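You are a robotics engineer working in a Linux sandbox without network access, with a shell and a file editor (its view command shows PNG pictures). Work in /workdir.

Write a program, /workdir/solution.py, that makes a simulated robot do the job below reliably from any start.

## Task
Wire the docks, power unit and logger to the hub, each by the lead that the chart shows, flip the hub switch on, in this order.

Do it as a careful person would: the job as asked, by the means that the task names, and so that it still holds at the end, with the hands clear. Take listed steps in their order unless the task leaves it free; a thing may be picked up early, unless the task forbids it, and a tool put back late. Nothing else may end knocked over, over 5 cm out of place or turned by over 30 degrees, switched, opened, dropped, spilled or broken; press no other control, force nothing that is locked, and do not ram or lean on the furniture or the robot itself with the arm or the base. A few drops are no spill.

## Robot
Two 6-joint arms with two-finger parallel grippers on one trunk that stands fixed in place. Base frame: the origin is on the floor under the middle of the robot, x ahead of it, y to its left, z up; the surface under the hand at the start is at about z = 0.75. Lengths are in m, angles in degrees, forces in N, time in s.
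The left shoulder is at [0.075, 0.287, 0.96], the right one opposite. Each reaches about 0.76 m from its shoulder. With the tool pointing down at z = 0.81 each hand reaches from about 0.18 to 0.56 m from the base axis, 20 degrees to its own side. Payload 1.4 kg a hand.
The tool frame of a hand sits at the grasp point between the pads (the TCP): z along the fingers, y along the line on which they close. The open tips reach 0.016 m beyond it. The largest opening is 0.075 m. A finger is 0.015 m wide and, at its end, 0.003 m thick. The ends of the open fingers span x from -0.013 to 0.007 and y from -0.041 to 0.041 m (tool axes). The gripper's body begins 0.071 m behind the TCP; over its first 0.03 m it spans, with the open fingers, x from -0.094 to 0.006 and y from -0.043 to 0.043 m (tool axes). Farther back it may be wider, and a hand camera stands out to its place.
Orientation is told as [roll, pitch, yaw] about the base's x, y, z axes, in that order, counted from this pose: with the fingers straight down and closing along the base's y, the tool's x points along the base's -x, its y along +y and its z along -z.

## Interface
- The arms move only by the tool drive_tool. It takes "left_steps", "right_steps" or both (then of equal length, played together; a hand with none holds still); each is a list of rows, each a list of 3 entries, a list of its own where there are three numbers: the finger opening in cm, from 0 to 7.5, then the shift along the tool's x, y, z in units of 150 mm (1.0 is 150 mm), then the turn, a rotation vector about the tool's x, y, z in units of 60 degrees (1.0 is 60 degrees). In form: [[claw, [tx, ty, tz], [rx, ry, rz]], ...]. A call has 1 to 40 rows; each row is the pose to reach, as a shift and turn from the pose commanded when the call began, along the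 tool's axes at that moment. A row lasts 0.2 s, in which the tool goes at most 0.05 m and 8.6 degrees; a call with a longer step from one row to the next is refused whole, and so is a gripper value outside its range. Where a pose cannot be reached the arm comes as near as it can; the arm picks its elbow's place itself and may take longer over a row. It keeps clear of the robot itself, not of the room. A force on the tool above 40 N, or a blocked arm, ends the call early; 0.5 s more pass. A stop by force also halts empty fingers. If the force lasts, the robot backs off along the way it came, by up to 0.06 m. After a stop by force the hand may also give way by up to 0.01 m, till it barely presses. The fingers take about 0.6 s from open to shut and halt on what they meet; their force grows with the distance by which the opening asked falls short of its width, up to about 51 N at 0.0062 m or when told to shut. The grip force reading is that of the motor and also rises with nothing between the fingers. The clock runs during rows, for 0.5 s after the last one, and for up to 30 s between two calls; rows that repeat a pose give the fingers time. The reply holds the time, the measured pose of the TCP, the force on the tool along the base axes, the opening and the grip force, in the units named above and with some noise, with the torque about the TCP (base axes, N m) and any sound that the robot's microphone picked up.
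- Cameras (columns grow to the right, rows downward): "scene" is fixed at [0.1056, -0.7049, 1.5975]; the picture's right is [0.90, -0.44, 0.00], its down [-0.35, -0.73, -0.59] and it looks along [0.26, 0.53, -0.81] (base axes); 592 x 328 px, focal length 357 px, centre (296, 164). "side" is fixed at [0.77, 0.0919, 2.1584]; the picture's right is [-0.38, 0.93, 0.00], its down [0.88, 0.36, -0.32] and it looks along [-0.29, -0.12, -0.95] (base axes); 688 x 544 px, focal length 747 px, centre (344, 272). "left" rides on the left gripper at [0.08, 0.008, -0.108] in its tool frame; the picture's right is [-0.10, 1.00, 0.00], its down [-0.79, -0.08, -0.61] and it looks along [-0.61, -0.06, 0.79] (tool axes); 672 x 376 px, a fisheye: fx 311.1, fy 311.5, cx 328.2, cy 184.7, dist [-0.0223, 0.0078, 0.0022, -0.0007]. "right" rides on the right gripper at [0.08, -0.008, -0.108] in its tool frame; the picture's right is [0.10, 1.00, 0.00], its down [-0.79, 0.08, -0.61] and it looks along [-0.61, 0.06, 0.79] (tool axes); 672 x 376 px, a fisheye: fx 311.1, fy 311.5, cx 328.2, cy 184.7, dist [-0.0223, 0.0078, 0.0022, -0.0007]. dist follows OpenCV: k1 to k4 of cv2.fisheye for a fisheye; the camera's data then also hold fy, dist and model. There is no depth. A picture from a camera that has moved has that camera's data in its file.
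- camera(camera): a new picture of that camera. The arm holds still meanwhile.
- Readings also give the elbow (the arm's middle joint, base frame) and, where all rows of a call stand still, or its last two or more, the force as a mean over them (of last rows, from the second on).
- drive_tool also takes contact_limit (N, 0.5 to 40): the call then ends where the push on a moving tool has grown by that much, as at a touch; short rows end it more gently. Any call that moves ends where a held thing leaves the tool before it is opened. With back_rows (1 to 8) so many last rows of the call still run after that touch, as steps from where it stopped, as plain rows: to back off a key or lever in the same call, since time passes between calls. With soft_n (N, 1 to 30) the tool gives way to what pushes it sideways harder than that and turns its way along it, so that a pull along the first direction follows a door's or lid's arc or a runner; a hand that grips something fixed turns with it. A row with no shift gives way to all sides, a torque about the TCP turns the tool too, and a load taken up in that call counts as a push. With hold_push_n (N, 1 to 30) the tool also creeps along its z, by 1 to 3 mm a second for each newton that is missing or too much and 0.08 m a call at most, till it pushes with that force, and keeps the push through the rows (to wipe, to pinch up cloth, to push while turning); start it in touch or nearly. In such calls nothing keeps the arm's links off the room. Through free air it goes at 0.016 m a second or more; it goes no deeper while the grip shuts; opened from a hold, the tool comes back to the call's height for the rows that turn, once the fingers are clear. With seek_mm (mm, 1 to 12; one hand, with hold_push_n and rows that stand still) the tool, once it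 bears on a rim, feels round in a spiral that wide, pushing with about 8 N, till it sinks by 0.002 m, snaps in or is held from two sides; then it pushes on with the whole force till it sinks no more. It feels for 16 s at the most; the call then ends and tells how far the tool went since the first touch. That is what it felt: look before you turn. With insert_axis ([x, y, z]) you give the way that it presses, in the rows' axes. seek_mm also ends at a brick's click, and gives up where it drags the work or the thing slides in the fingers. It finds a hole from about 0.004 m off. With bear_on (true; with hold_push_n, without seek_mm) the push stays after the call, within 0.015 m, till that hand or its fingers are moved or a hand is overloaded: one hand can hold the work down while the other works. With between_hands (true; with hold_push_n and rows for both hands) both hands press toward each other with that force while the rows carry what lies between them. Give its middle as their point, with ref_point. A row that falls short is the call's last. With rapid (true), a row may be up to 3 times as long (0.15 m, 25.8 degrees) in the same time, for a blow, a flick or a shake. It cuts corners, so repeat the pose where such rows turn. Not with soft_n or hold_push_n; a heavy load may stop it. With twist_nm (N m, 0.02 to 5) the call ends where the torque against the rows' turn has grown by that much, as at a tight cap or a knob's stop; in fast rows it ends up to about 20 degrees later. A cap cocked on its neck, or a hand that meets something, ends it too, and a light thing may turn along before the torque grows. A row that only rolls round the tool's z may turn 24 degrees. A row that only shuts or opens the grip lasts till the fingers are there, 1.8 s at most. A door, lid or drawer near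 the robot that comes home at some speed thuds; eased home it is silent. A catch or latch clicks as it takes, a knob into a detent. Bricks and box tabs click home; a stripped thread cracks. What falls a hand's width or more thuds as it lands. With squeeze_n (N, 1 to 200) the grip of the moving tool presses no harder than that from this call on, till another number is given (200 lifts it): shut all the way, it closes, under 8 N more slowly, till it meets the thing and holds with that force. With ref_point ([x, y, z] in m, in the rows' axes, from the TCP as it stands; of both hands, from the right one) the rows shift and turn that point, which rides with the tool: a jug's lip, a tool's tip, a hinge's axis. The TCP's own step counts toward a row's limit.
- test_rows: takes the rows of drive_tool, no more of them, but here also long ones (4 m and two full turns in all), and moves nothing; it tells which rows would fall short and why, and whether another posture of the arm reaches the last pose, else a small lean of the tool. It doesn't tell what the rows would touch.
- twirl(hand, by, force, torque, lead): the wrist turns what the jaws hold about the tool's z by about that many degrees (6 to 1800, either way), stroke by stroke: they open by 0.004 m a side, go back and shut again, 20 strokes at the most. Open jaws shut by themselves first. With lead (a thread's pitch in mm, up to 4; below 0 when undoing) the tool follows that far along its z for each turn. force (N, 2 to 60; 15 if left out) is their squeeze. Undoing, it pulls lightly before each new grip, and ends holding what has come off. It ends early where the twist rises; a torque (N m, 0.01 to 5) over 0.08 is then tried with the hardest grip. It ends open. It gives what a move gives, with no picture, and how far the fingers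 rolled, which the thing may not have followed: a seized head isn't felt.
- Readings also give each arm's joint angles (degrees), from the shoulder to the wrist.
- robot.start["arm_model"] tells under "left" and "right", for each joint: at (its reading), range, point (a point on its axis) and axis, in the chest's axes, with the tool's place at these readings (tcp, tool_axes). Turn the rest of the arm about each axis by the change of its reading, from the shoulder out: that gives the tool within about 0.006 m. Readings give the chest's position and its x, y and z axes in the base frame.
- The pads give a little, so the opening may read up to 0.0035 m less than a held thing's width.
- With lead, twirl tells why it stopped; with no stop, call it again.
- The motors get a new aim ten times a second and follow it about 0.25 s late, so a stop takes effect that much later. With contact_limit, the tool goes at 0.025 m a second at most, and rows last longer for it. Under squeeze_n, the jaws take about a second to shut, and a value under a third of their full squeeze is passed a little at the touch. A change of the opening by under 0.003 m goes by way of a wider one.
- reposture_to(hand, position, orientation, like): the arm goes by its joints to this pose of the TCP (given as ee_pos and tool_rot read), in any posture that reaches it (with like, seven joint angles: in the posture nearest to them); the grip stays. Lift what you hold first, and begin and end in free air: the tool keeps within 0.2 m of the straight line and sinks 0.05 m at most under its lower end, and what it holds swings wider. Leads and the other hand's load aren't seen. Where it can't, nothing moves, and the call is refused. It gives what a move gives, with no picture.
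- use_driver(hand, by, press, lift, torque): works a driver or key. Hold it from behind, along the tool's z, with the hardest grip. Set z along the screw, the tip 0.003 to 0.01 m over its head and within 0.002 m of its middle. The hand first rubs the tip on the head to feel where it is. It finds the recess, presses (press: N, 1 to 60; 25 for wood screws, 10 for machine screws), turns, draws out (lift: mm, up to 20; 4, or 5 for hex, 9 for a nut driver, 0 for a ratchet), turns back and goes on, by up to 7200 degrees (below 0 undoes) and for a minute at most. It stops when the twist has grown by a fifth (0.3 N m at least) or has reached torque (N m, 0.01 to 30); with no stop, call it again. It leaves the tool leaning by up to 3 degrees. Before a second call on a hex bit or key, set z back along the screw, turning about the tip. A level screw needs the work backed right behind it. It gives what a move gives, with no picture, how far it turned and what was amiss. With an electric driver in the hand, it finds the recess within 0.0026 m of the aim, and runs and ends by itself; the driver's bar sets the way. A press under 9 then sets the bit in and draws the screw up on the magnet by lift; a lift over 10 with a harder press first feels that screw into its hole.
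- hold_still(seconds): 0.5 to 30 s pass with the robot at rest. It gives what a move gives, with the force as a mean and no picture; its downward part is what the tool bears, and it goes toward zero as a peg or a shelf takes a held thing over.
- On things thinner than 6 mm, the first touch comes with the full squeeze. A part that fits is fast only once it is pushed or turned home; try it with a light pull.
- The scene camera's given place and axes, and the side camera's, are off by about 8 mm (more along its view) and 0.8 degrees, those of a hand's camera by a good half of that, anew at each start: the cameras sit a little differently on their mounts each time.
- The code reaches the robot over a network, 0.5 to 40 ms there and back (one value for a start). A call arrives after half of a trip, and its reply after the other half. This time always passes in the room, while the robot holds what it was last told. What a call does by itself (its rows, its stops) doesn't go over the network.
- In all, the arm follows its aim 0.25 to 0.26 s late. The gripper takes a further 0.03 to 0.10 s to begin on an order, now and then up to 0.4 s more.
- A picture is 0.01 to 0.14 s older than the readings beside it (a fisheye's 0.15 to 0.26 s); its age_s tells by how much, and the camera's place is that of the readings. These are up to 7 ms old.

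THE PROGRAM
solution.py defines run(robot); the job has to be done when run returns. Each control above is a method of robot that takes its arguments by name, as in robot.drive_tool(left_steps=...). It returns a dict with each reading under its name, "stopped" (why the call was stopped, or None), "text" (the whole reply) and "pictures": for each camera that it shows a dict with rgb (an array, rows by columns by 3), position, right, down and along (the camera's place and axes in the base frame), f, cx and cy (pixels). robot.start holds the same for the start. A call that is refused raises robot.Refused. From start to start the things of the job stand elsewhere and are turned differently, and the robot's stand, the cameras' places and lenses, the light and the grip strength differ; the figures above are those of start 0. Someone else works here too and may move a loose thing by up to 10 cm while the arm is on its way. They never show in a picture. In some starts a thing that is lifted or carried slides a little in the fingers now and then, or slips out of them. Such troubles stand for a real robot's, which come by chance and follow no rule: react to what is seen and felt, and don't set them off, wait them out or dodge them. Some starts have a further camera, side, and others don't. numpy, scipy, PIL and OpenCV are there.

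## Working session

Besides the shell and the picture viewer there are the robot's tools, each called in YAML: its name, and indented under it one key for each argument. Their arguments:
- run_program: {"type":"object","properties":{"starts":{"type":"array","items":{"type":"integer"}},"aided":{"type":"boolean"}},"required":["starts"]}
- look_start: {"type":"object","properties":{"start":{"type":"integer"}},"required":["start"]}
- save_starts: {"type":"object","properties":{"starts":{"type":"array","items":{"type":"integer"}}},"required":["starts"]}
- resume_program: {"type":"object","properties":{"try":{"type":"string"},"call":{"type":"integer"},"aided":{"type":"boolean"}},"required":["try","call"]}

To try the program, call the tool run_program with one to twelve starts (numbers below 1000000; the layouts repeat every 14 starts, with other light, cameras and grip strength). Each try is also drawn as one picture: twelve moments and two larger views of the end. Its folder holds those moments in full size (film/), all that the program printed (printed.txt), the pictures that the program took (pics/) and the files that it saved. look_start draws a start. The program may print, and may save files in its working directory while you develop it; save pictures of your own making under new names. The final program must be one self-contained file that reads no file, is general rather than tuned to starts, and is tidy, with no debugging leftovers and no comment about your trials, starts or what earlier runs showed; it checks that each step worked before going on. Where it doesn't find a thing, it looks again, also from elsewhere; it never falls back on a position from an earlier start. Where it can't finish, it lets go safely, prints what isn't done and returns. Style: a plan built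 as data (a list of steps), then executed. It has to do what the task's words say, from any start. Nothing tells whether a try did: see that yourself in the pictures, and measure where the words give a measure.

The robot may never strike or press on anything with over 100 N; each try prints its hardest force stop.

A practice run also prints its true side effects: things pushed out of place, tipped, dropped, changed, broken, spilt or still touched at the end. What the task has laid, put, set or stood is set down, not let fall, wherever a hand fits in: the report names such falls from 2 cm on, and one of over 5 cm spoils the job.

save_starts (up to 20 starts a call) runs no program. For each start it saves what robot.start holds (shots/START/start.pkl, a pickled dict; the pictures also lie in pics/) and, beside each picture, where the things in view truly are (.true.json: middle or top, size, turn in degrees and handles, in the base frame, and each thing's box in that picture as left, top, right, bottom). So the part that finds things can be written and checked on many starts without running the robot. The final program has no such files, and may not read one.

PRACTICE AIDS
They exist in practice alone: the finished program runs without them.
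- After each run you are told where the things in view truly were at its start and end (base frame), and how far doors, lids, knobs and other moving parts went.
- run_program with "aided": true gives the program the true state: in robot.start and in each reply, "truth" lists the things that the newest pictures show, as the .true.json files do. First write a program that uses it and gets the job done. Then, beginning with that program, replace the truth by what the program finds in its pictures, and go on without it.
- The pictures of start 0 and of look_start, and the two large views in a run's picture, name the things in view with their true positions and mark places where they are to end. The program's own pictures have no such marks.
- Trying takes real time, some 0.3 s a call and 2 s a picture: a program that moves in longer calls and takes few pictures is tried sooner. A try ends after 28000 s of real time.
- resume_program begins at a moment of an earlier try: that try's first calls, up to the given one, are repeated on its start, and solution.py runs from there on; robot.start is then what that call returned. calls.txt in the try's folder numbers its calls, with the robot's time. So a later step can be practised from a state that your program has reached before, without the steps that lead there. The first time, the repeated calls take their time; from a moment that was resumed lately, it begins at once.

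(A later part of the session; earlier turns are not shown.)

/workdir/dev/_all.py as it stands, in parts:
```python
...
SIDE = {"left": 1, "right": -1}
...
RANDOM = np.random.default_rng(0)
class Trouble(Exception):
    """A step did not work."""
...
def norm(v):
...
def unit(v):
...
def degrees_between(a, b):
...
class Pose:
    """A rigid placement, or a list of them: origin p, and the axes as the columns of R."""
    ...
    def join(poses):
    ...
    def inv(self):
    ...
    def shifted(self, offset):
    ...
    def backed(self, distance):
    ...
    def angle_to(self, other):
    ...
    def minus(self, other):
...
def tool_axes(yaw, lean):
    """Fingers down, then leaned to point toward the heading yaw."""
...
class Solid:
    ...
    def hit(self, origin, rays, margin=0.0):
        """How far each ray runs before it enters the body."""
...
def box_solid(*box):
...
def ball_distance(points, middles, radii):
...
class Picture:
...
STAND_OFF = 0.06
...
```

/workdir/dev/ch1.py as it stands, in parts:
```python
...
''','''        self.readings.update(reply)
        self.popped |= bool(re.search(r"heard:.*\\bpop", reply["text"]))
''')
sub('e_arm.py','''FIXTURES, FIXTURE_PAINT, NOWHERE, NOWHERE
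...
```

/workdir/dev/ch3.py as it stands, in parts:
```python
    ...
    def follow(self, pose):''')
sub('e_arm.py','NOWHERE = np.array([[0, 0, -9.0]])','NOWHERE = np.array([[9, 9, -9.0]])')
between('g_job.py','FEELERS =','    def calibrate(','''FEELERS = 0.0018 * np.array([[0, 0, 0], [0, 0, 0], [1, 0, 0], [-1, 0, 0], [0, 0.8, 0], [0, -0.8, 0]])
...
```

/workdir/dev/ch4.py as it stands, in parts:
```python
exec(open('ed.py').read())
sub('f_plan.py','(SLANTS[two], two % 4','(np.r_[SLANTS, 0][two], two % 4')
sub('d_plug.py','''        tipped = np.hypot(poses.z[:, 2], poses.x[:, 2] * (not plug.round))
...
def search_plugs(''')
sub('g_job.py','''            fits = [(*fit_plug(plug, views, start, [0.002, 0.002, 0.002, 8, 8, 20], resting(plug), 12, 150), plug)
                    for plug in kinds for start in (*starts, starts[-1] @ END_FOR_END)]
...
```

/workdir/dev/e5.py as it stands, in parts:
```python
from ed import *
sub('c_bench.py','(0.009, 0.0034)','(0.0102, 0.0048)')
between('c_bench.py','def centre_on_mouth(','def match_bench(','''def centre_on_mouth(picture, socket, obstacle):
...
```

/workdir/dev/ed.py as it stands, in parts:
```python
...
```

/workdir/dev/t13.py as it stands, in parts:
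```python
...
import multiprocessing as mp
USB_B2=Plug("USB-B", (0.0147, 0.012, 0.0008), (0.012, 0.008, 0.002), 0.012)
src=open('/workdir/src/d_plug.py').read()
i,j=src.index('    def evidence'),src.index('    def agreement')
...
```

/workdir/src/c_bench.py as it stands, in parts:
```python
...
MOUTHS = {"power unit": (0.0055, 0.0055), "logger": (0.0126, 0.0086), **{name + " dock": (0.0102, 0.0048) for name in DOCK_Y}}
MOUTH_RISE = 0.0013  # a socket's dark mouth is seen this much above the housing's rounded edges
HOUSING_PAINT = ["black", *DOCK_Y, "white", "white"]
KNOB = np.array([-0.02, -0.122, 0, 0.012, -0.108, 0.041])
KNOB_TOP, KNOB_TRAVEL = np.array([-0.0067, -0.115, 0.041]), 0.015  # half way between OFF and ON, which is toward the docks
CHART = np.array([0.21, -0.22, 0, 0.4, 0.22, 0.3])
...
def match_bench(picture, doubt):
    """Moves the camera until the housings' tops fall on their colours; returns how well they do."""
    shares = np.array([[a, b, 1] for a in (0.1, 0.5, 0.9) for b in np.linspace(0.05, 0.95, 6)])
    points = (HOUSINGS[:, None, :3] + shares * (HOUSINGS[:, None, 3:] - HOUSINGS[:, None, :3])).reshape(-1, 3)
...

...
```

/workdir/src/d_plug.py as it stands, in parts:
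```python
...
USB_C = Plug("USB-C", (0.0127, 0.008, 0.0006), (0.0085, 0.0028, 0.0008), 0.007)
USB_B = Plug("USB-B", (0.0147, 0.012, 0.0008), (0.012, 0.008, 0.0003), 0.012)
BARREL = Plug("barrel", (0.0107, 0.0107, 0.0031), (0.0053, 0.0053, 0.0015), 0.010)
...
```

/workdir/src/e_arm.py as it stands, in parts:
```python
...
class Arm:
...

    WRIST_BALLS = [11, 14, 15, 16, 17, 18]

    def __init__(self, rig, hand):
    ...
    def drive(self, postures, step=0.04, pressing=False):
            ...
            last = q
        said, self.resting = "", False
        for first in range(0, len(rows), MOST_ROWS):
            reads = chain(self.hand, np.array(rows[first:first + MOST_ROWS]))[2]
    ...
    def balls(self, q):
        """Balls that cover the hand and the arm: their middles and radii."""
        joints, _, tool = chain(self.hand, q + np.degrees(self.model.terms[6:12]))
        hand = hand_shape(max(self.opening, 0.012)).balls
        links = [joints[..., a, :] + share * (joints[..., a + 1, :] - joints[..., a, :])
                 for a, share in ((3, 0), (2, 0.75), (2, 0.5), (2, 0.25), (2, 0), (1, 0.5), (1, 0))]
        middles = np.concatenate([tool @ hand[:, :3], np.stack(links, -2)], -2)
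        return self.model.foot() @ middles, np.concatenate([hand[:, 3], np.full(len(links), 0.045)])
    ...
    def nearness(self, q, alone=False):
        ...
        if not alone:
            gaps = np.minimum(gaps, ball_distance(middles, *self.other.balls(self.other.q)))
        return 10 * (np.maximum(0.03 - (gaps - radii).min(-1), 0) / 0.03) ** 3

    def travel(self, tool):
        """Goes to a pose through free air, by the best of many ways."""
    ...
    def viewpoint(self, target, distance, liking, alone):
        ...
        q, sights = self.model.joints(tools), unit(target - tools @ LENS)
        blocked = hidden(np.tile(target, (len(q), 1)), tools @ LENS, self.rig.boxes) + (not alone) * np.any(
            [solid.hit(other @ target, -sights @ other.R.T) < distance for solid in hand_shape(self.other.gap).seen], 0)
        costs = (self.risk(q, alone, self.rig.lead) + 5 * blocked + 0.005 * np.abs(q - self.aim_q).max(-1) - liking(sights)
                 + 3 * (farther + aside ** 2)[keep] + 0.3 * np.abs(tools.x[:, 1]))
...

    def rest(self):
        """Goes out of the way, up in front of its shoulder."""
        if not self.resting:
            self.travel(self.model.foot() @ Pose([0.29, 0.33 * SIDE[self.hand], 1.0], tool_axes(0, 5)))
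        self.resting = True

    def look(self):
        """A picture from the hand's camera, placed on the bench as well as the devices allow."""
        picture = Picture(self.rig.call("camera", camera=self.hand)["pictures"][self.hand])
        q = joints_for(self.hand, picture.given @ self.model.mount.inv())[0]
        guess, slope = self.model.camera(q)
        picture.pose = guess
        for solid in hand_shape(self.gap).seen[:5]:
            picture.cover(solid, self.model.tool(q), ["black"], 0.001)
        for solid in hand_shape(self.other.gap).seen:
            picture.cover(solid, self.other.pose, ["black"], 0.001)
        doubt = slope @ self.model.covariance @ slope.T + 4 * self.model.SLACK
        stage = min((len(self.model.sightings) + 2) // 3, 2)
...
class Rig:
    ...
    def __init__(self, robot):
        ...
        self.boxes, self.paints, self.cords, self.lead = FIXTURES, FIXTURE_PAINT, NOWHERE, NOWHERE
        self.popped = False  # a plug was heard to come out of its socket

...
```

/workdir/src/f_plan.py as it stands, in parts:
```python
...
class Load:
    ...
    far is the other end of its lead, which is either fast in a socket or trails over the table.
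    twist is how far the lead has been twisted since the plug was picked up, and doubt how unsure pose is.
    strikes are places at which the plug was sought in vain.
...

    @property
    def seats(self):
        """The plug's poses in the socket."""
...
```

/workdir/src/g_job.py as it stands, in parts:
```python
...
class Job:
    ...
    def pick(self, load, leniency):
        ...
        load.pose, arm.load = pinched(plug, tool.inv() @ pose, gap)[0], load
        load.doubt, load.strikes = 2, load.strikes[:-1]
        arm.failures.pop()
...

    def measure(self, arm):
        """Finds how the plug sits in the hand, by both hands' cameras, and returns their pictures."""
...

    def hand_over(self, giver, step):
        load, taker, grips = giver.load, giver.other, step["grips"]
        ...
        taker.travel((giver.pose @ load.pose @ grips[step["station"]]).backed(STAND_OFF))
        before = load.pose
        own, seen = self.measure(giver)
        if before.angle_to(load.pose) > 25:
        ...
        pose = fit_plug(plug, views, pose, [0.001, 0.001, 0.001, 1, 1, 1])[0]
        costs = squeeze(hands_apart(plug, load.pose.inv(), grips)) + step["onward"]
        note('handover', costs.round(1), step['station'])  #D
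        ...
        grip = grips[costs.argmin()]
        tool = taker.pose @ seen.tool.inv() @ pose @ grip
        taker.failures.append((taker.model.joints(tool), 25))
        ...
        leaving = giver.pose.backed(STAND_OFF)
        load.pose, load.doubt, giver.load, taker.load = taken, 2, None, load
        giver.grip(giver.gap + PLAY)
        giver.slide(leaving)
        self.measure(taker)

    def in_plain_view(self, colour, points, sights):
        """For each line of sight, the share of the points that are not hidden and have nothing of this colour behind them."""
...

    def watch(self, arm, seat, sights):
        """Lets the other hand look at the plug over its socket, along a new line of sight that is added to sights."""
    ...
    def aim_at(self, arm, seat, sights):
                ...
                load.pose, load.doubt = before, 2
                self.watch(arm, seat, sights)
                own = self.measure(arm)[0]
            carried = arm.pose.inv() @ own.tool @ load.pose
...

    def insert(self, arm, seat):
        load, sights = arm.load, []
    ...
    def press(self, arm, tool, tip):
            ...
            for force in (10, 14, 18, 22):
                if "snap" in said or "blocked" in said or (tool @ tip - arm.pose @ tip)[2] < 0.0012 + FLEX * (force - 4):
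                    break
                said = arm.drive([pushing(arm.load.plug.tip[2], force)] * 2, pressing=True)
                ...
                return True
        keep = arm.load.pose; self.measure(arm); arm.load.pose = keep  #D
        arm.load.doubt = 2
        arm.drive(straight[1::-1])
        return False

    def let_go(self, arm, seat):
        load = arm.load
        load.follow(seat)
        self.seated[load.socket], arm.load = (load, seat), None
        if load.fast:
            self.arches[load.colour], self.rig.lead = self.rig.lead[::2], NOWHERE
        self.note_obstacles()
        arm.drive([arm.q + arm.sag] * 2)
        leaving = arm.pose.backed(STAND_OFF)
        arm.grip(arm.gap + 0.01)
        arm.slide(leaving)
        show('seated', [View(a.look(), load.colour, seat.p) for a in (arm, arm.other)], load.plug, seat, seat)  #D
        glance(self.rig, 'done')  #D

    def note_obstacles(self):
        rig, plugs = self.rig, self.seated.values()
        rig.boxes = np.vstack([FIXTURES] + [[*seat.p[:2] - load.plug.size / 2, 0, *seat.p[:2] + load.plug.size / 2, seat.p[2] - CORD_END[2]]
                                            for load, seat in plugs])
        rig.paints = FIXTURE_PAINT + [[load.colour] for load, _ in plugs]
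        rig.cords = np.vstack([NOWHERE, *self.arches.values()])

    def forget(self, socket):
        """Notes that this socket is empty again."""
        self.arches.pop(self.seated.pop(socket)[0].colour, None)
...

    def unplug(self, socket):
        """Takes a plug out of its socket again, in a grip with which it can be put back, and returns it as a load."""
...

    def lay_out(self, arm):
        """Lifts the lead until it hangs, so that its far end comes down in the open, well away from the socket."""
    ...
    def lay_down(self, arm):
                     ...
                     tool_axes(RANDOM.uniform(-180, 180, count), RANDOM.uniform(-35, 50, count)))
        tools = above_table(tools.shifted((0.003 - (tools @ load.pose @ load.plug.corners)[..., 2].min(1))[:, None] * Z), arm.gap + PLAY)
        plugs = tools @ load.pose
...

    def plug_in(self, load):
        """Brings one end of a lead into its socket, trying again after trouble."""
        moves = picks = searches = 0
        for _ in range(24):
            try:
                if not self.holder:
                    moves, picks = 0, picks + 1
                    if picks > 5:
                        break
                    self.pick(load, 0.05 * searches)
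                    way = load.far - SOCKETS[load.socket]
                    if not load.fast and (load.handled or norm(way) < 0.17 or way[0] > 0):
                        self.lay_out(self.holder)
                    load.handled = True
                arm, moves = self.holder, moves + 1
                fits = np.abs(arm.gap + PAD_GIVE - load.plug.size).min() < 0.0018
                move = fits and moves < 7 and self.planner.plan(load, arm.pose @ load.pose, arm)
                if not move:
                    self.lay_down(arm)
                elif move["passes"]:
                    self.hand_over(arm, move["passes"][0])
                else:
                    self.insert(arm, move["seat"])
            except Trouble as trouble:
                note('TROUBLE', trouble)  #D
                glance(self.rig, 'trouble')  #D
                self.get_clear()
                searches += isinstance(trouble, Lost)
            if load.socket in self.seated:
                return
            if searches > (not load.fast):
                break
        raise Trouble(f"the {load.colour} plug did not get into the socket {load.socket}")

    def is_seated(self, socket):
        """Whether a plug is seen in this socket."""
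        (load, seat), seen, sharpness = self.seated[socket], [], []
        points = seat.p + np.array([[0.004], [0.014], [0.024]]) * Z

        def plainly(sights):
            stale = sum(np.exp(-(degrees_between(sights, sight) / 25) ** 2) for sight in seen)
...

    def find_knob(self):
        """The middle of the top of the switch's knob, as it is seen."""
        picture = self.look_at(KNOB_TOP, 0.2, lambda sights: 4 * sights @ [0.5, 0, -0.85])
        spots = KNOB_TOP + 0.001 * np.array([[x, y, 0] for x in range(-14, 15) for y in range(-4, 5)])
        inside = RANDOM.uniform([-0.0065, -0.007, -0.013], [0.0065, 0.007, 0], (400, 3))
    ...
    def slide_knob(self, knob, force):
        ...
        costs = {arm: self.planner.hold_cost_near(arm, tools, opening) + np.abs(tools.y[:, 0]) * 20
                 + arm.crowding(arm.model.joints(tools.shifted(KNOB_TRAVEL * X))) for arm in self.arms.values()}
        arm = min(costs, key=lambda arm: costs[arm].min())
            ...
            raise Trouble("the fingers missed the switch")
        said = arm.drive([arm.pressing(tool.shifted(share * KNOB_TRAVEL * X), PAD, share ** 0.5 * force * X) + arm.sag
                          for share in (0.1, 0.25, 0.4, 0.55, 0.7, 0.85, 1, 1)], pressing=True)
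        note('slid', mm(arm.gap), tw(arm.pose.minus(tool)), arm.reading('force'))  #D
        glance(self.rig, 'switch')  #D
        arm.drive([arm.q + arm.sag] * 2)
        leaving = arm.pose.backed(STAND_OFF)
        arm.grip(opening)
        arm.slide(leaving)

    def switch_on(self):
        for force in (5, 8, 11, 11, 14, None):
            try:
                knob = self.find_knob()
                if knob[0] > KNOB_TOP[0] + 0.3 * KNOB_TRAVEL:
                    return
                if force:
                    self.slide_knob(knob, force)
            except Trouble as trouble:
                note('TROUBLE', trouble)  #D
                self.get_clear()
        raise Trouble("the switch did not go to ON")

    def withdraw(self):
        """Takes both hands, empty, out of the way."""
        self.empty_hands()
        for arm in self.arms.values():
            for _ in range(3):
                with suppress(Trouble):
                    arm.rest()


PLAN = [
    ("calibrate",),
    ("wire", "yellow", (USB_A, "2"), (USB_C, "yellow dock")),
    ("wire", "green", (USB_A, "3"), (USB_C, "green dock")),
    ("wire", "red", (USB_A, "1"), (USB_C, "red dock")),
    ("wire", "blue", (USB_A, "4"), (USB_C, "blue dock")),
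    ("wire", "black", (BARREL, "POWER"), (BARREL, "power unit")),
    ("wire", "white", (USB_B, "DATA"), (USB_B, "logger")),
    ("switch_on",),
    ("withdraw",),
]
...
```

View /workdir/view/a.png

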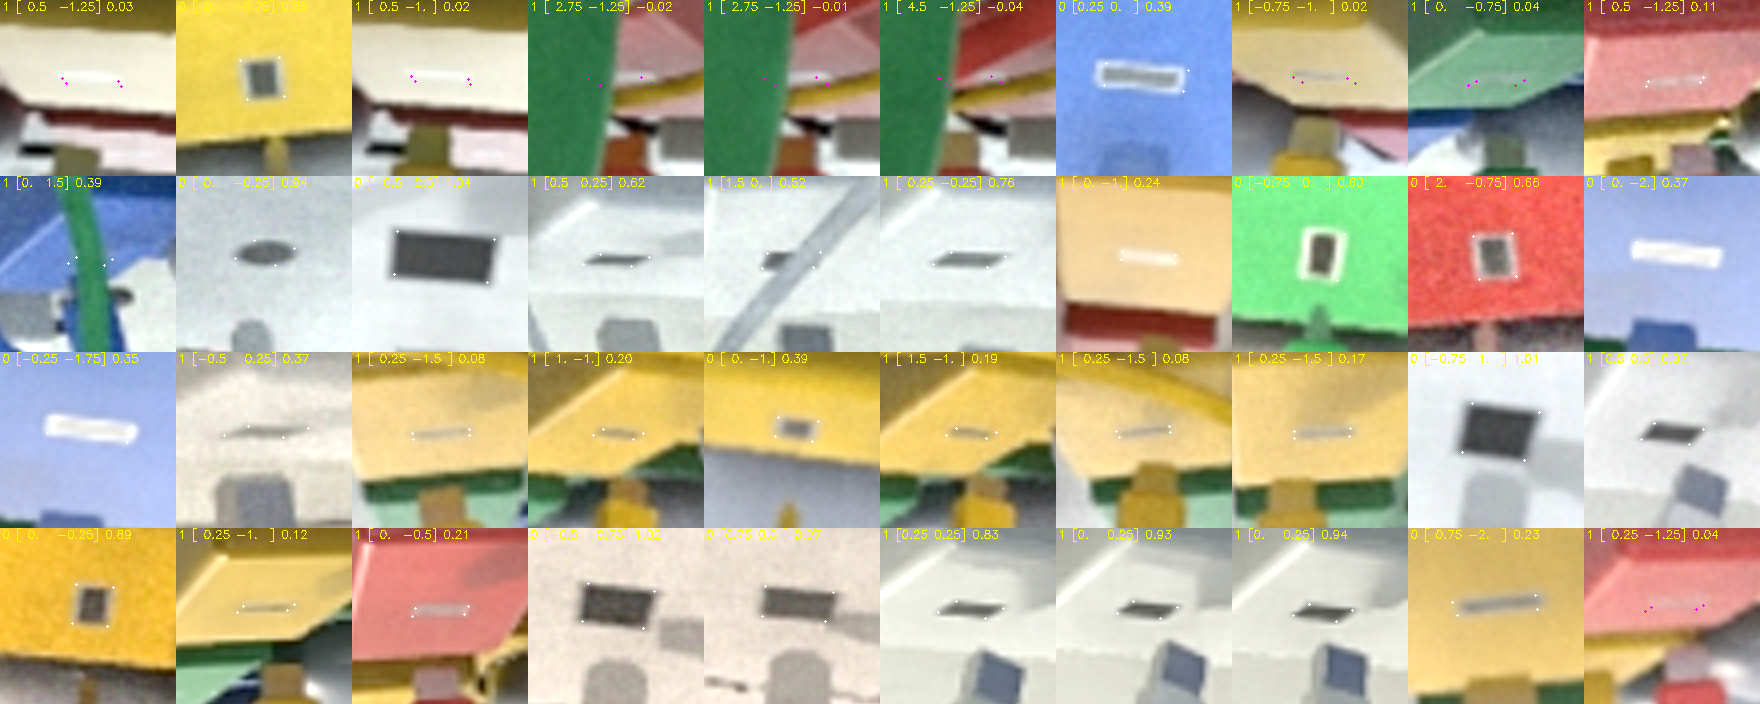

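```bash
cd /workdir/dev; cat > e6.py <<'E'
from ed import *
sub('c_bench.py','MOUTH_RISE = 0.0013','MOUTH_RISE = 0.001')
sub('d_plug.py','(0.012, 0.008, 0.0003), 0.012)','(0.012, 0.008, 0.002), 0.012)')
# arm
sub('e_arm.py','''    WRIST_BALLS = [11, 14, 15, 16, 17, 18]
''','''    WRIST_BALLS = [11, 14, 15, 16, 17, 18, 19]
    BULKY = ~np.isin(np.arange(22), [0, 1, 2, 5, 6, 7])  # all balls but those of the fingers
''')
sub('e_arm.py','''        joints, _, tool = chain(self.hand, q + np.degrees(self.model.terms[6:12]))
        hand = hand_shape(max(self.opening, 0.012)).balls
        links = [joints[..., a, :] + share * (joints[..., a + 1, :] - joints[..., a, :])
                 for a, share in ((3, 0), (2, 0.75), (2, 0.5), (2, 0.25), (2, 0), (1, 0.5), (1, 0))]
''','''        joints, axes, tool = chain(self.hand, q + np.degrees(self.model.terms[6:12]))
        hand, motor = hand_shape(max(self.opening, 0.012)).balls, joints[..., 4, :] + 0.055 * SIDE[self.hand] * axes[..., 4, :]
        links = [motor] + [joints[..., a, :] + share * (joints[..., a + 1, :] - joints[..., a, :])
                           for a, share in ((3, 0), (2, 0.75), (2, 0.5), (2, 0.25), (2, 0), (1, 0.5), (1, 0))]
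''')
sub('e_arm.py','''            gaps = np.minimum(gaps, ball_distance(middles, *self.other.balls(self.other.q)))
''','''            others, sizes = self.other.balls(self.other.q)
            gaps = np.minimum(gaps, ball_distance(middles, others, sizes + 0.01 * self.BULKY) - 0.01 * self.BULKY)
''')
between('e_arm.py','    def travel(self, tool):','            shares =','''    def way_out(self):
        """Postures that draw the empty fingers back along their own line, out of any loop of a lead, as far as there is room."""
        backs = np.linspace(0, 0.16, 9)
        ways = self.model.tool(self.aim_q).backed(backs).shifted(np.outer([0, 0.4, 1], np.maximum(backs - 0.04, 0))[..., None] * Z)
        q = self.model.joints(ways)
        near, crowd = self.nearness(q), self.crowding(q)
        free = (self.model.room(ways) > 2) & (near < max(near[0, 0], 3) + 0.5) & (crowd < crowd[0, 0] + 3)
        away = np.minimum(ball_distance(ways.p, np.vstack([self.rig.cords, self.rig.lead]), 0), 0.11)
        merit = np.where(np.cumprod(free | (backs == 0), 1), away - 0.01 * backs - [[0], [0.005], [0.015]], -1)
        way, end = np.unravel_index(merit.argmax(), merit.shape)
        note(self.hand, 'way out', way, end, mm(away[way, [0, end]]))  #D
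        return q[way, 1:end + 1]

    def back_off(self):
        with suppress(Obstructed):
            self.drive(self.way_out(), 0.025)

    def travel(self, tool):
        """Goes to a pose through free air, by the best of many ways."""
        goal, count = self.model.joints(tool), 120
        if not self.load:
            self.back_off()
        for scatter in (1, 1.5, 2):
            start = self.aim_q
''')
sub('e_arm.py','''        blocked = hidden(np.tile(target, (len(q), 1)), tools @ LENS, self.rig.boxes) + (not alone) * np.any(
            [solid.hit(other @ target, -sights @ other.R.T) < distance for solid in hand_shape(self.other.gap).seen], 0)
''','''        targets, base = target + RANDOM.normal(0, 0.01, sights.shape) * [1, 1, 0], self.model.foot().inv()
        blocked = hidden(np.tile(target, (len(q), 1)), tools @ LENS, self.rig.boxes) | hidden(base @ targets, base @ (tools @ LENS), TRUNK)
        for solid in () if alone else hand_shape(self.other.gap).seen:
            blocked |= solid.hit(other @ target, -sights @ other.R.T) < distance
''')
sub('e_arm.py','targets, base = target + RANDOM.normal(0, 0.01, sights.shape) * [1, 1, 0], self.model.foot().inv()','targets, base = np.tile(target, (len(q), 1)), self.model.foot().inv()')
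sub('e_arm.py','blocked = hidden(np.tile(target, (len(q), 1)), tools @ LENS, self.rig.boxes) | hidden(base @ targets, base @ (tools @ LENS), TRUNK)',
 'blocked = hidden(targets, tools @ LENS, self.rig.boxes) | hidden(base @ targets - 0.03 * X, base @ (tools @ LENS), TRUNK)')
between('e_arm.py','    def rest(self):','    def look(self):','''    def rest(self):
        """Goes out of the way, up in front of its shoulder. If the other hand bars that, it goes first."""
        def go(arm):
            if not arm.resting:
                arm.travel(arm.model.foot() @ Pose([0.29, 0.33 * SIDE[arm.hand], 1.0], tool_axes(0, 5)))
            arm.resting = True

        try:
            go(self)
        except Trouble:
            if self.other.load:
                raise
            go(self.other)
            go(self)

''')
sub('e_arm.py','''        doubt = slope @ self.model.covariance''','''        picture.cover(box_solid(*TRUNK[0]), self.model.foot(), PAINT)
        doubt = slope @ self.model.covariance''')
sub('e_arm.py','self.popped = False  # a plug was heard to come out of its socket','self.pops = 0  # how many plugs were heard to come out of their sockets')
sub('e_arm.py','''        self.popped |= bool(re.search(r"heard:.*\\bpop", reply["text"]))
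''','''        self.pops += sum(sounds.count("pop") for sounds in re.findall("heard:.*", reply["text"]))
''')
sub('e_arm.py','''        said, self.resting = "", False
''','''        said, self.resting = "", self.resting and not rows
''')
# job
between('g_job.py','    def measure(self, arm):','    def hand_over(','''    def fit_in_hand(self, arm, views, may_turn):
        """The plug's pose in the hand. It seldom slides and hardly ever turns, so these need strong evidence."""
        load, fits = arm.load, []
        guess, side = pinched(load.plug, load.pose, arm.gap)
        cases = [(guess, 0.001 * load.doubt, 1.6 * load.doubt, 0), (guess, 0.0045, 3, 12)]
        cases += [(guess, 0.005, 18, 18), (guess, 0.005, 18, 18), (guess @ END_FOR_END, 0.003, 12, 30)] * may_turn
        for start, slide, turn, handicap in cases:
            loose = np.arange(3) != side
            pose, score = fit_plug(load.plug, views, start, np.concatenate([np.where(loose, slide, 0.0004), np.where(loose, 1.5, turn)]))
            fits.append((score - handicap * (len(views) / 2) ** 0.5, pose))
        pose = max(fits, key=lambda fit: fit[0])[1]
        agreement = np.array([view.agreement(load.plug, pose) for view in views[-2:]])  #D
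        note('measure', arm.hand, mm(arm.gap), mm(pose @ MIDDLE - load.pose @ MIDDLE), np.degrees(pose.minus(load.pose)[3:]).round(1), 'slant', degrees_between(pose.z, Z).round(), [round(f[0]) for f in fits], agreement.round(2).tolist(), [v.picture.quality for v in views[-2:]])  #D
        show('measure', views[-2:], load.plug, pose, guess)  #D
        return pose

    def measure(self, arm, sights=None):
        """Finds how the plug sits in the hand, by both hands' cameras, and returns their pictures.

        sights is given where the other hand watches from the side. Only then can a turn be told,
        and a great change is looked at from a second side before it is believed.
        """
        load, views = arm.load, []
        while True:
            pictures = [arm.look(), arm.other.look()]
            views += [View(picture, load.colour, load.pose @ MIDDLE, pictures[0].tool, slack, in_hand=True)
                      for picture, slack in zip(pictures, (0.0003, 0.0013))]
            pose = self.fit_in_hand(arm, views, may_turn=sights is not None)
            if sights is None or len(views) > 2 or pose.angle_to(load.pose) < 10 and norm(pose.p - load.pose.p) < 0.005:
                load.pose, load.doubt = pose, 1
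                return pictures
            self.watch(arm, sights)

    def locate(self, load, pictures, slacks):
        """Where the plug in hand is on the bench, by the pictures that measured it."""
        pose = pictures[0].tool @ load.pose
        views = [View(picture, load.colour, pose @ MIDDLE, slack=slack, in_hand=True) for picture, slack in zip(pictures, slacks)]
        return fit_plug(load.plug, views, pose, [0.0012, 0.0012, 0.0012, 1, 1, 1])[0]

    def check_grip(self, arm):
        """Looks from the side at how the plug sits."""
        sights, arm.load.doubt = [], 2
        self.watch(arm, sights)
        self.measure(arm, sights)

''')
between('g_job.py','        before = load.pose\n        own, seen','        costs = squeeze','''        pictures = self.measure(giver)
        pose = self.locate(load, pictures, (0.001, 0.0001))
''')
sub('g_job.py','taker.pose @ seen.tool.inv() @ pose @ grip','taker.pose @ pictures[1].tool.inv() @ pose @ grip')
sub('g_job.py','''load.pose, load.doubt, giver.load, taker.load = taken, 2, None, load''','''load.pose, load.doubt, giver.load, taker.load = taken, 1.7, None, load''')
sub('g_job.py','''        self.measure(taker)
''','''        self.measure(taker)
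        giver.back_off()
''')
sub('g_job.py','load.doubt, load.strikes = 2, load.strikes[:-1]','load.doubt, load.strikes = 2.2, load.strikes[:-1]')
between('g_job.py','    def watch(self, arm, seat, sights):','    def insert(','''    def watch(self, arm, sights):
        """Lets the other hand look from the side at the plug in this one, along a new line of sight that is added to sights."""
        load, watcher = arm.load, arm.other
        points = arm.pose @ load.pose @ np.outer([0.01, -0.002, -0.014], Z)
        leads = np.vstack([self.rig.lead[3:], self.rig.cords])

        def sideways(lines):
            stale = sum(np.exp(-(degrees_between(lines, sight) / 25) ** 2) for sight in sights)
            crossed = np.exp(-(degrees_between(lines[:, None], points[1] - leads).min(1) / 12) ** 2)
            return (4 * np.minimum(np.abs(lines @ arm.pose.y), 0.8) - 6 * np.maximum(np.abs(lines[:, 2] + 0.42) - 0.15, 0)
                    + 3 * self.in_plain_view(load.colour, points, lines) - 2 * stale - crossed)

        cost, tool = watcher.viewpoint(points[0], 0.225, sideways, alone=False)
        note('watch', round(cost, 1), 'twist', round(load.twist), unit(points[0] - tool @ LENS).round(2), watcher.risk(watcher.model.joints(tool)).round(1))  #D
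        if tool is None:
            raise Trouble("the other hand cannot get a view of the plug")
        watcher.travel(tool)
        sights.append(points[0] - tool @ LENS)
        glance(self.rig, 'hover')  #D

    def aim_at(self, arm, seat, sights):
        """Measures the plug against its socket. Returns the tool's pose with the tip at the mouth, and the tip in the tool's frame."""
        load = arm.load
        for _ in range(3):
            before, pictures = load.pose, self.measure(arm, sights)
            corners = pictures[0].tool @ load.pose @ load.plug.corners
            slacks = [0.0002 if centre_on_mouth(picture, load.socket, corners) else slack
                      for picture, slack in zip(pictures, (0.0004, 0.0008))]
            carried = arm.pose.inv() @ self.locate(load, pictures, slacks)
            tool, tip = seat.backed(load.plug.tip[2]) @ carried.inv(), carried @ load.plug.tip
            note('aim', slacks, *[getattr(p, 'mouth', None) for p in pictures], 'refit', mm(arm.pose @ tip - pictures[0].tool @ load.pose @ load.plug.tip), 'off', mm(arm.pose @ tip - seat.p))  #D
            if before.angle_to(load.pose) < 6:
                break
            if self.planner.seating(arm, load.plug, seat, Pose.join([load.pose.inv()])) > 12:
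                raise Trouble(f"the {load.colour} plug has turned in the fingers")
            arm.settle(tool.shifted(0.012 * Z), point=tip, tries=1)
        return tool, tip

''')
sub('g_job.py','                self.watch(arm, seat, sights)\n            tool, tip','                self.watch(arm, sights)\n            tool, tip')
sub('g_job.py','''        keep = arm.load.pose; self.measure(arm); arm.load.pose = keep  #D
        arm.load.doubt = 2
''','''        show('missed', [View(a.look(), arm.load.colour, tool @ tip) for a in (arm, arm.other)], arm.load.plug, arm.pose @ arm.load.pose, tool)  #D
        arm.load.doubt = 1.5
''')
sub('g_job.py','''                if "snap" in said or "blocked" in said or (tool @ tip - arm.pose @ tip)[2] < 0.0012 + FLEX * (force - 4):
''','''                sunk = tool @ tip - arm.pose @ tip
                if "snap" in said or "blocked" in said or sunk[2] < 0.0012 + FLEX * (force - 4) or norm(sunk[:2]) > 0.0065:
''')
between('g_job.py','    def let_go(self, arm, seat):','    def note_obstacles','''    def let_go(self, arm, seat):
        """Leaves the plug in its socket."""
        load = arm.load
        load.follow(seat)
        self.seated[load.socket], arm.load = (load, seat), None
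        if load.fast:
            self.arches[load.colour], self.rig.lead = self.rig.lead[::2], NOWHERE
        self.note_obstacles()
        self.release(arm)
        glance(self.rig, 'done')  #D

    @staticmethod
    def release(arm):
        """Stops pressing, opens the fingers and draws them out."""
        arm.drive([arm.q + arm.sag] * 2)
        leaving = arm.pose.backed(0.04)
        arm.grip(arm.gap + 0.01)
        arm.slide(leaving)
        if arm.nearness(arm.model.joints(leaving.backed(0.1))) > 1:
            arm.other.rest()
        arm.back_off()

''')
between('g_job.py','    def unplug(self, socket):','    def lay_out(','''    def take_seated(self, socket):
        """Grips the plug in this socket, in such a way that it can be pressed home. Returns the arm, or None if no plug is there."""
        (load, seat), grips = self.seated[socket], self.planner.grips
        costs = {arm: self.planner.seating(arm, load.plug, seat, grips) + weakness(load.plug, grips) for arm in self.arms.values()}
        arm = min(costs, key=lambda arm: costs[arm].min())
        if not np.isfinite(costs[arm].min()):
            raise Trouble(f"no hand can take the plug in the socket {socket}")
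        grip = grips[np.unravel_index(costs[arm].argmin(), costs[arm].shape)]
        tool = seat @ grip
        note('unplug', socket, arm.hand, round(costs[arm].min(), 1))  #D
        arm.other.rest()
        arm.opening = float(grip_gap(load.plug, grip)) + PLAY
        arm.travel(tool.backed(STAND_OFF))
        arm.failures.append((arm.model.joints(tool), 25))
        show('take', [View(arm.look(), load.colour, seat.p)], load.plug, seat, seat)  #D
        arm.look()
        arm.settle(tool.backed(0.025), 0.0012, tries=3)
        arm.settle(tool, 0.001, 0.5, tries=2)
        note('gap in socket', mm(arm.grip(0)))  #D
        if arm.grip(0) < 0.002:
            self.release(arm)
            return None
        pinched(load.plug, grip.inv(), arm.gap)
        arm.failures.pop()
        return arm

    def unplug(self, socket):
        """Takes a plug out of its socket again, and returns it as a load."""
        (seated, seat), arm, pops = self.seated[socket], self.take_seated(socket), self.rig.pops
        load = Load(self.rig, seated.colour, seated.plug, [socket])
        if arm:
            tool = arm.model.tool(arm.aim_q - arm.sag)
            arm.drive([arm.pressing(tool.shifted(height * Z), PAD, force * Z) + arm.sag
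                       for height, force in ((0.001, 3), (0.003, 6), (0.006, 8), (0.012, 8), (0.025, 6), (0.04, 0))])
            glance(self.rig, 'unplugged')  #D
            if self.rig.pops == pops and arm.gap < 0.002:
                raise Trouble(f"the fingers slid off the plug in the socket {socket}")
            self.rig.pops = max(self.rig.pops - 1, pops)
        self.forget(socket)
        load.spot, load.far, load.handled = seat.p * [1, 1, 0], seated.far, True
        if arm:
            load.pose, arm.load = pinched(load.plug, tool.inv() @ seat, arm.gap)[0], load
            self.lay_out(arm)
        return load

''')
sub('g_job.py','tools.shifted((0.003 - (tools','tools.shifted((0.007 - (tools')
between('g_job.py','    def plug_in(self, load):','    def find_knob(','''    def plug_in(self, load):
        """Brings one end of a lead into its socket, trying again after trouble."""
        setbacks = moves = picks = searches = 0
        unsure = False
        while picks < 6 and searches <= (not load.fast):
            try:
                if not self.holder:
                    setbacks, moves, picks, unsure = 0, 0, picks + 1, False
                    self.pick(load, 0.05 * searches)
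                    way = load.far - SOCKETS[load.socket]
                    if not load.fast and (load.handled or norm(way) < 0.17 or way[0] > 0):
                        self.lay_out(self.holder)
                    load.handled = True
                arm, moves = self.holder, moves + 1
                fits = np.abs(arm.gap + PAD_GIVE - load.plug.size).min() < 0.0018 and moves < 9 and setbacks < 4
                if fits and unsure:
                    unsure = False
                    self.check_grip(arm)
                move = fits and self.planner.plan(load, arm.pose @ load.pose, arm)
                if not move:
                    self.lay_down(arm)
                elif move["passes"]:
                    unsure = True
                    self.hand_over(arm, move["passes"][0])
                    unsure = False
                else:
                    self.insert(arm, move["seat"])
            except Trouble as trouble:
                note('TROUBLE', trouble)  #D
                glance(self.rig, 'trouble')  #D
                self.get_clear()
                setbacks, searches = setbacks + 1, searches + isinstance(trouble, Lost)
            if load.socket in self.seated:
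                return
            if setbacks > 7:
                break
        raise Trouble(f"the {load.colour} plug did not get into the socket {load.socket}")

    def sureness(self, socket):
        """How well a plug is seen in this socket: above zero it seems to be there."""
        (load, seat), seen, sharpness = self.seated[socket], [], []
        points = seat.p + np.array([[0.004], [0.014], [0.024]]) * Z

        def plainly(sights):
            stale = sum(np.exp(-(degrees_between(sights, sight) / 25) ** 2) for sight in seen)
            return 4 * self.in_plain_view(load.colour, points, sights) - 5 * np.maximum(-sights[:, 2] - 0.6, 0) - 3 * stale

        while len(seen) < 2 and not np.sum(sharpness) > 0.6:
            picture = self.look_at(points[1], 0.22, plainly)
            seen.append(points[1] - picture.pose.p)
            view = View(picture, load.colour, points[1] + 0.02 * unit(-seen[-1]))
            sharpness.append(view.agreement(load.plug, seat)[1])
            note('seated?', socket, np.round(sharpness, 2), np.round(view.agreement(load.plug, seat)[0], 2))  #D
            show('sure', [view], load.plug, seat, seat)  #D
        return np.mean(sharpness) - (0.37 if load.colour == "white" else 0.45)

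    def check_plugs(self):
        """Accounts for the plugs that were heard to come out.

        The doubtful ones are gripped first: a missing one is noted, one that stands loose is pressed home.
        """
        sureness = {socket: self.sureness(socket) for socket in self.seated if self.rig.pops}
        for socket in sorted(sureness, key=sureness.get):
            if self.rig.pops and not (arm := self.take_seated(socket)):
                self.forget(socket)
                self.rig.pops -= 1
            elif self.rig.pops:
                tool = arm.model.tool(arm.aim_q - arm.sag)
                said = arm.drive([arm.pressing(tool.shifted(-0.00025 * force * Z), PAD, -force * Z) + arm.sag
                                  for force in (3, 6, 10, 13, 13, 13)], pressing=True)
                self.rig.pops -= "snap" in said
                self.release(arm)
        self.rig.pops = 0

    def next_load(self, undone, failures):
        """The plug to see to next. After every other failure that is the lead's other one, even if it is in its socket."""
        ends = [end for end in undone if end[0] == undone[0][0]]
        colour, plug, _ = ends[failures % len(ends)]
        load = Load(self.rig, colour, plug, [socket for _, kind, socket in ends if kind is plug])
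        for socket, (mate, seat) in self.seated.items():
            if mate.colour == colour and failures % 2:
                return self.unplug(socket)
            if mate.colour == colour:
                load.spot, load.far, load.fast = (SOCKETS[load.socket] if mate.fast else mate.far) * [1, 1, 0], seat @ CORD_END, True
        load.handled = failures > 0
        return load

    def wire(self, colour, *ends):
        """Joins two sockets by a lead, and puts back any plug that comes out meanwhile."""
        self.ends += [(colour, plug, socket) for plug, socket in ends]
        failures = 0
        for _ in range(14):
            try:
                self.check_plugs()
                undone = [end for end in self.ends if end[2] not in self.seated]
                if not undone:
                    return
                note('-----', *[getattr(a, 'name', a) for a in undone[0]], failures > 0)  #D
                self.plug_in(self.next_load(undone, failures))
                failures = 0
                for arm in self.arms.values():
                    arm.failures.clear()
                save_state(self)  #D
            except Trouble as trouble:
                note('STUCK', trouble)  #D
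                failures += 1
                self.empty_hands()
                if self.holder:
                    break
        raise Trouble(f"the {colour} lead could not be wired")

''')
between('g_job.py','        said = arm.drive([arm.pressing(tool.shifted(share * KNOB','    def switch_on','''        arm.drive([arm.pressing(tool.shifted(share * KNOB_TRAVEL * X), PAD, share ** 0.5 * force * X) + arm.sag
                   for share in (0.1, 0.25, 0.4, 0.55, 0.7, 0.85, 1, 1)], pressing=True)
        note('slid', mm(arm.gap), tw(arm.pose.minus(tool)), arm.reading('force'))  #D
        glance(self.rig, 'switch')  #D
        self.release(arm)

''')
sub('g_job.py','if knob[0] > KNOB_TOP[0] + 0.3 * KNOB_TRAVEL:','if knob[0] > KNOB_TOP[0] + 0.25 * KNOB_TRAVEL:')
E
python3 e6.py; grep -h "knob\|slid" ../runs/030_start1[345]/notes.txt | cut -c1-150 | head -24; grep -h "seated?" ../runs/030_*/notes.txt | sed -E 's/^\[([0-9]+) [0-9]+s\] seated\?/\1/' | tr '\n' ';' | cut -c1-2500
```

```text
[1790 2623s] knob [ -13. -115.   41.] 0.77 (126, 0.78)
[1790 2623s] slide right 1.7 [ 0.76  0.   -0.65]
[1803 2632s] slid 10.8 [16.  -2.6  0.9]mm [-0.3 -0.2 -0.5]deg [-9.8, -0.6, 2.9]
[1812 2637s] knob [  -2. -116.   41.] 0.78 (114, 0.68)
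[1812 2637s] slide right 3.0 [ 0.76 -0.01 -0.66]
[1825 2646s] slid 10.8 [ 2.4 -2.8  0.8]mm [-1.   2.5 -0.2]deg [-23.1, -1.8, 14.1]
[1834 2651s] knob [   0. -116.   41.] 0.77 (123, 0.81)
[1834 2651s] slide right 3.2 [ 0.73  0.   -0.68]
[1847 2660s] slid 10.8 [ 4.2 -3.   2.3]mm [-0.9  2.1 -0.4]deg [-23.8, -1.4, 14.0]
[1856 2665s] knob [   0. -116.   41.] 0.75 (127, 0.77)
[1856 2665s] slide right 3.2 [ 0.76  0.01 -0.65]
[1869 2674s] slid 10.8 [ 3.9 -3.   1.2]mm [-1.1  2.1 -0.6]deg [-26.4, 0.1, 12.8]
[1878 2679s] knob [   0. -115.   41.] 0.74 (120, 0.78)
[1878 2679s] slide right 2.9 [ 0.77 -0.   -0.64]
[1891 2688s] slid 10.8 [ 4.5 -4.5  1.3]mm [-1.2  2.3 -0.4]deg [-26.6, -1.4, 14.7]
[1900 2693s] knob [  -1. -115.   41.] 0.77 (108, 0.82)
[3297 4882s] knob [ -13. -115.   41.] 0.82 (117, 0.75)
[3297 4882s] slide right 1.2 [ 0.76  0.01 -0.65]
[3312 4889s] slid 10.9 [19.9 -1.1  3.3]mm [-0.2 -0.8 -0.7]deg [-12.5, -1.2, 4.9]
[3321 4893s] knob [   1. -115.   41.] 0.81 (108, 0.72)
[3321 4893s] slide right 1.2 [ 0.76  0.   -0.65]
[3336 4900s] slid 10.9 [ 6.4 -1.4  3. ]mm [-0.8  1.4 -0.3]deg [-20.0, -0.9, 10.2]
[3345 4905s] knob [   1. -115.   41.] 0.76 (125, 0.8)
[3345 4905s] slide right 1.3 [ 0.76  0.   -0.65]
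379 3 [0.62];382 yellow dock [0.5];387 yellow dock [0.5  0.43];390 yellow dock [0.5  0.43 0.47];393 2 [0.26];396 2 [0.26 0.37];399 2 [0.26 0.37 0.25];466 3 [0.79];469 yellow dock [0.19];474 yellow dock [0.19 0.34];477 yellow dock [0.19 0.34 0.29];546 1 [0.54];549 1 [0.54 0.55];552 green dock [0.45];557 green dock [0.45 0.46];562 green dock [0.45 0.46 0.45];565 3 [0.3];568 3 [0.3  0.28];571 3 [0.3  0.28 0.27];2103 DATA [0.61];2106 power unit [0.72];2111 POWER [0.75];2114 blue dock [0.54];2117 blue dock [0.54 0.58];2120 4 [0.56];2125 red dock [0.67];2128 3 [0.53];2131 3 [0.53 0.54];2134 1 [0.52];2137 1 [0.52 0.56];2142 green dock [0.69];2145 yellow dock [0.68];2148 2 [0.56];2968 logger [0.46];2971 logger [0.46 0.36];2978 logger [0.46 0.36 0.25];327 3 [0.57];330 yellow dock [0.55];333 2 [0.43];336 2 [0.43 0.33];341 2 [0.43 0.33 0.27];372 3 [0.59];375 yellow dock [0.58];378 2 [0.33];381 2 [0.33 0.36];386 2 [0.33 0.36 0.31];1032 1 [0.53];1035 1 [0.53 0.54];1038 green dock [0.7];1041 2 [0.63];1044 yellow dock [0.44];1049 yellow dock [0.44 0.63];1052 3 [0.17];1055 3 [0.17 0.42];1060 3 [0.17 0.42 0.27];2975 power unit [0.65];2978 POWER [0.68];2988 power unit [0.];2991 power unit [0. 0.];2994 power unit [0. 0. 0.];3120 POWER [0.8];3125 blue dock [0.3];3128 blue dock [0.3  0.44];3133 blue dock [0.3  0.44 0.37];429 yellow dock [0.6];432 2 [0.44];435 2 [0.44 0.51];438 2 [0.44 0.51 0.31];1819 logger [0.31];1822 logger [0.31 0.42];1825 logger [0.31 0.42 0.28];
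```

```bash
cd /workdir/dev; cat > e7.py <<'E'
from ed import *
between('g_job.py','    def plug_in(self, load):','    def sureness(','''    def advance(self, arm, setbacks):
        """Takes the plug in hand one move nearer to its socket. One that sits badly is set down, to be picked up anew."""
        load = arm.load
        fits = np.abs(arm.gap + PAD_GIVE - load.plug.size).min() < 0.0018 and load.moves < 9 and setbacks < 4
        load.moves += 1
        if fits and load.suspect:
            load.suspect, load.doubt, sights = False, 2, []
            self.watch(arm, sights)
            self.measure(arm, sights)
        move = fits and self.planner.plan(load, arm.pose @ load.pose, arm)
        if not move:
            self.lay_down(arm)
        elif move["passes"]:
            self.hand_over(arm, move["passes"][0])
        else:
            self.insert(arm, move["seat"])

    def plug_in(self, load, leniency):
        """Brings one end of a lead into its socket, trying again after trouble."""
        setbacks = picks = searches = 0
        while load.socket not in self.seated:
            if setbacks > 7 or not self.holder and (picks == 5 or searches > (not load.fast)):
                raise Trouble(f"the {load.colour} plug did not get into the socket {load.socket}")
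            try:
                if self.holder:
                    self.advance(self.holder, setbacks)
                    continue
                setbacks, picks = 0, picks + 1
                self.pick(load, leniency + 0.05 * searches)
                way = load.far - SOCKETS[load.socket]
                if not load.fast and (load.handled or norm(way) < 0.17 or way[0] > 0):
                    self.lay_out(self.holder)
                load.handled = True
            except Trouble as trouble:
                note('TROUBLE', trouble)  #D
                glance(self.rig, 'trouble')  #D
                self.get_clear()
                setbacks, searches = setbacks + 1, searches + isinstance(trouble, Lost)

''')
between('g_job.py','    def check_grip(self, arm):','    def hand_over(','')
sub('g_job.py','''        pose = self.locate(load, pictures, (0.001, 0.0001))
''','''        pose, load.suspect = self.locate(load, pictures, (0.001, 0.0001)), True
''')
sub('g_job.py','''        load.pose, load.doubt, giver.load, taker.load = taken, 1.7, None, load
''','''        load.pose, load.doubt, load.suspect = taken, 1.7, False
        giver.load, taker.load = None, load
''')
sub('g_job.py','load.doubt, load.strikes = 2.2, load.strikes[:-1]','load.doubt, load.suspect, load.moves, load.strikes = 2.2, False, 0, load.strikes[:-1]')
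between('f_plan.py','    twist is how far the lead','    @property\n    def seats','''    twist is how far the lead has been twisted since the plug was picked up, and moves how often it was moved since.
    doubt is how unsure pose is, and suspect says that the other hand did not find the plug there.
    strikes are places at which the plug was sought in vain. A lead that was handled no longer lies straight.
    """

    def __init__(self, rig, colour, plug, sockets):
        self.rig, self.colour, self.plug, self.sockets, self.socket = rig, colour, plug, sockets, sockets[0]
        self.spot, self.pose, self.far, self.fast = SURVEY[0], None, None, False
        self.twist, self.moves, self.doubt, self.suspect = 0.0, 0, 2, False
        self.strikes, self.handled = NOWHERE, False

''')
sub('g_job.py','''        arm.load.doubt = 1.5
        arm.drive(straight[1::-1])
''','''        arm.load.doubt, pops = 1.5, self.rig.pops
        arm.drive(straight[1::-1] + [pushing(-0.005, -2)])
        self.rig.pops = pops  # a pop at this moment is that of the plug in hand
''')
between('g_job.py','    def check_plugs(self):','    def next_load(','''    def press_home(self, socket):
        """Grips the plug in this socket and presses it. Returns whether it had come out, or was loose."""
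        arm = self.take_seated(socket)
        if not arm:
            self.forget(socket)
            return True
        tool = arm.model.tool(arm.aim_q - arm.sag)
        said = arm.drive([arm.pressing(tool.shifted(-0.00025 * force * Z), PAD, -force * Z) + arm.sag
                          for force in (3, 6, 10, 13, 13, 13)], pressing=True)
        self.release(arm)
        return "snap" in said

    def check_plugs(self):
        """Accounts for the plugs that were heard to come out, by trying those that look doubtful or were put in last."""
        sureness = {socket: self.sureness(socket) + 0.01 * age for age, socket in enumerate(reversed(self.seated)) if self.rig.pops}
        for socket in sorted(sureness, key=sureness.get)[:self.rig.pops + 4]:
            try:
                if self.rig.pops and self.press_home(socket):
                    self.rig.pops -= 1
            except Trouble as trouble:
                note('TROUBLE', trouble)  #D
                self.get_clear()
                if sureness[socket] < -0.03:
                    self.forget(socket)
                    self.rig.pops -= 1
        self.rig.pops = 0

''')
sub('g_job.py','self.plug_in(self.next_load(undone, failures))','self.plug_in(self.next_load(undone, failures), 0.04 * (failures > 1))')
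between('g_job.py','    def switch_on(self):','PLAN = [','''    def switch_on(self):
        for slides, force in enumerate((5, 6, 8, 11, 14, None)):
            try:
                knob = self.find_knob()
                if knob[0] > KNOB_ON[0] - (0.0015 if slides < 2 else 0.0035):
                    return
                if force:
                    self.slide_knob(knob, force)
            except Trouble as trouble:
                note('TROUBLE', trouble)  #D
                self.get_clear()
        raise Trouble("the switch did not go to ON")

    def withdraw(self):
        """Takes both hands, empty, out of the way."""
        self.empty_hands()
        for arm in [*self.arms.values()] * 3:
            with suppress(Trouble):
                arm.rest()

    def finish(self):
        """Ends with the hands clear and every plug still in."""
        for _ in range(3):
            self.withdraw()
            if not self.rig.pops:
                return
            self.wire("last")
        raise Trouble("a plug keeps coming out")


''')
sub('g_job.py','("withdraw",),','("finish",),')
sub('c_bench.py','KNOB_TOP, KNOB_TRAVEL = np.array([-0.0067, -0.115, 0.041]), 0.015  # half way between OFF and ON, which is toward the docks','KNOB_ON, KNOB_TRAVEL = np.array([0, -0.115, 0.041]), 0.013 * X  # the middle of its top, and its way from OFF to there')
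sub('g_job.py','self.look_at(KNOB_TOP, 0.2,','self.look_at(KNOB_ON - KNOB_TRAVEL / 2, 0.2,')
sub('g_job.py','spots = KNOB_TOP + 0.001 * np.array([[x, y, 0] for x in range(-14, 15)','spots = KNOB_ON + 0.001 * np.array([[x, y, 0] for x in range(-19, 7)')
sub('g_job.py','tools.shifted(KNOB_TRAVEL * X)','tools.shifted(KNOB_TRAVEL)')
sub('g_job.py','tool.shifted(share * KNOB_TRAVEL * X)','tool.shifted(share * (KNOB_ON - knob + 0.003) * X)')
E
python3 e7.py; cat > r1.py <<'E'
# replay the measures of run 30 with the new in-hand fit
from lib import *
import multiprocessing as mp, types, lib
lib.__dict__['show']=lambda *a:0; lib.__dict__['note']=lambda *a:0
groups=[]
for d in sorted(glob.glob('/workdir/runs/030_start*')):
    for l in open(d+'/notes.txt'):
        m=re.match(r'\[(\d+) (\d+)s\] (.*)',l)
        if not m: continue
        n,t,x=m.groups()
        if x.startswith('-----'): col=x.split()[1]
        if x.startswith(('gap','taken','unplug')): cur=[]; groups.append((col,x[0],cur)); side=False
        if x.startswith('watch'): side=True
        if x.startswith('wiggle'): side='missed'
        if x.startswith('TROUBLE'): side=False
        if x.startswith('measure'):
            if side!='missed': cur.append((glob.glob(f'{d}/show/{int(n):04d}_*_measure.pkl')[0],float(x.split()[2])/1000,side))
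            side=bool(side)
def job(g):
    col,kind,ms=g; out=[]; load=None
    for f,gap,side in ms[:6]:
        views,plug,pose,guess=load_show(f)
        for v in views: v.picture.quality=0
        load=load or types.SimpleNamespace(plug=plug,pose=guess,doubt=2.2 if kind=='g' else 1.7)
        try: new=Job.fit_in_hand(None,types.SimpleNamespace(load=load,gap=gap,hand=''),views,side)
        except Trouble: break
        out.append((f,side,1000*norm(new.p-load.pose.p),new.angle_to(load.pose),(new.p,new.R),(load.pose.p,load.pose.R)))
        if not(side and (out[-1][2]>5 or out[-1][3]>10)): load.pose,load.doubt=new,1
    return col,out
if __name__=='__main__':
    todo=[g for g in groups if g[2] and (g[0]=='white' or RANDOM.random()<0.5)]
    with mp.Pool(2) as p: res=p.map(job,todo,2)
    pickle.dump(res,open('r1.pkl','wb'))
    from wv import name
    for c in ('white','black','col'):
        for side in (False,True):
            a=[o for col,out in res for o in out if o[1]==side and (col==c or c=='col' and col in DOCK_Y)]
            print(c,side,len(a),np.percentile([o[2] for o in a],[50,80,95]).round(1),np.percentile([o[3] for o in a],[50,80,95]).round(1),[(name(o[0])[3:],round(o[2]),round(o[3])) for o in a if o[2]>5 or o[3]>10])
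E
time python3 r1.py
```

```text
white False 81 [1.6 3.4 4. ] [2.1 3.4 5. ] [('11:2341', 5, 3), ('14:2475', 6, 2), ('15:1045', 6, 7)]
white True 60 [0.8 1.5 2.2] [1.5 2.3 3.7] [('11:2602', 12, 3)]
black False 16 [1.4 2.8 4.1] [1.5 1.9 3.7] [('13:1276', 7, 3)]
black True 7 [1.6 3.7 6.2] [1.7 3.6 7.1] [('13:1265', 7, 8)]
col False 46 [1.7 2.9 5.7] [1.8 3.3 4.2] [('10:0165', 6, 2), ('13:0183', 7, 3), ('14:0816', 7, 4)]
col True 46 [0.7 1.2 1.9] [1.6 2.7 3.9] [('11:0879', 6, 23), ('15:0306', 5, 3)]
real	2m36.549s
user	5m5.271s
sys	0m2.118s
```

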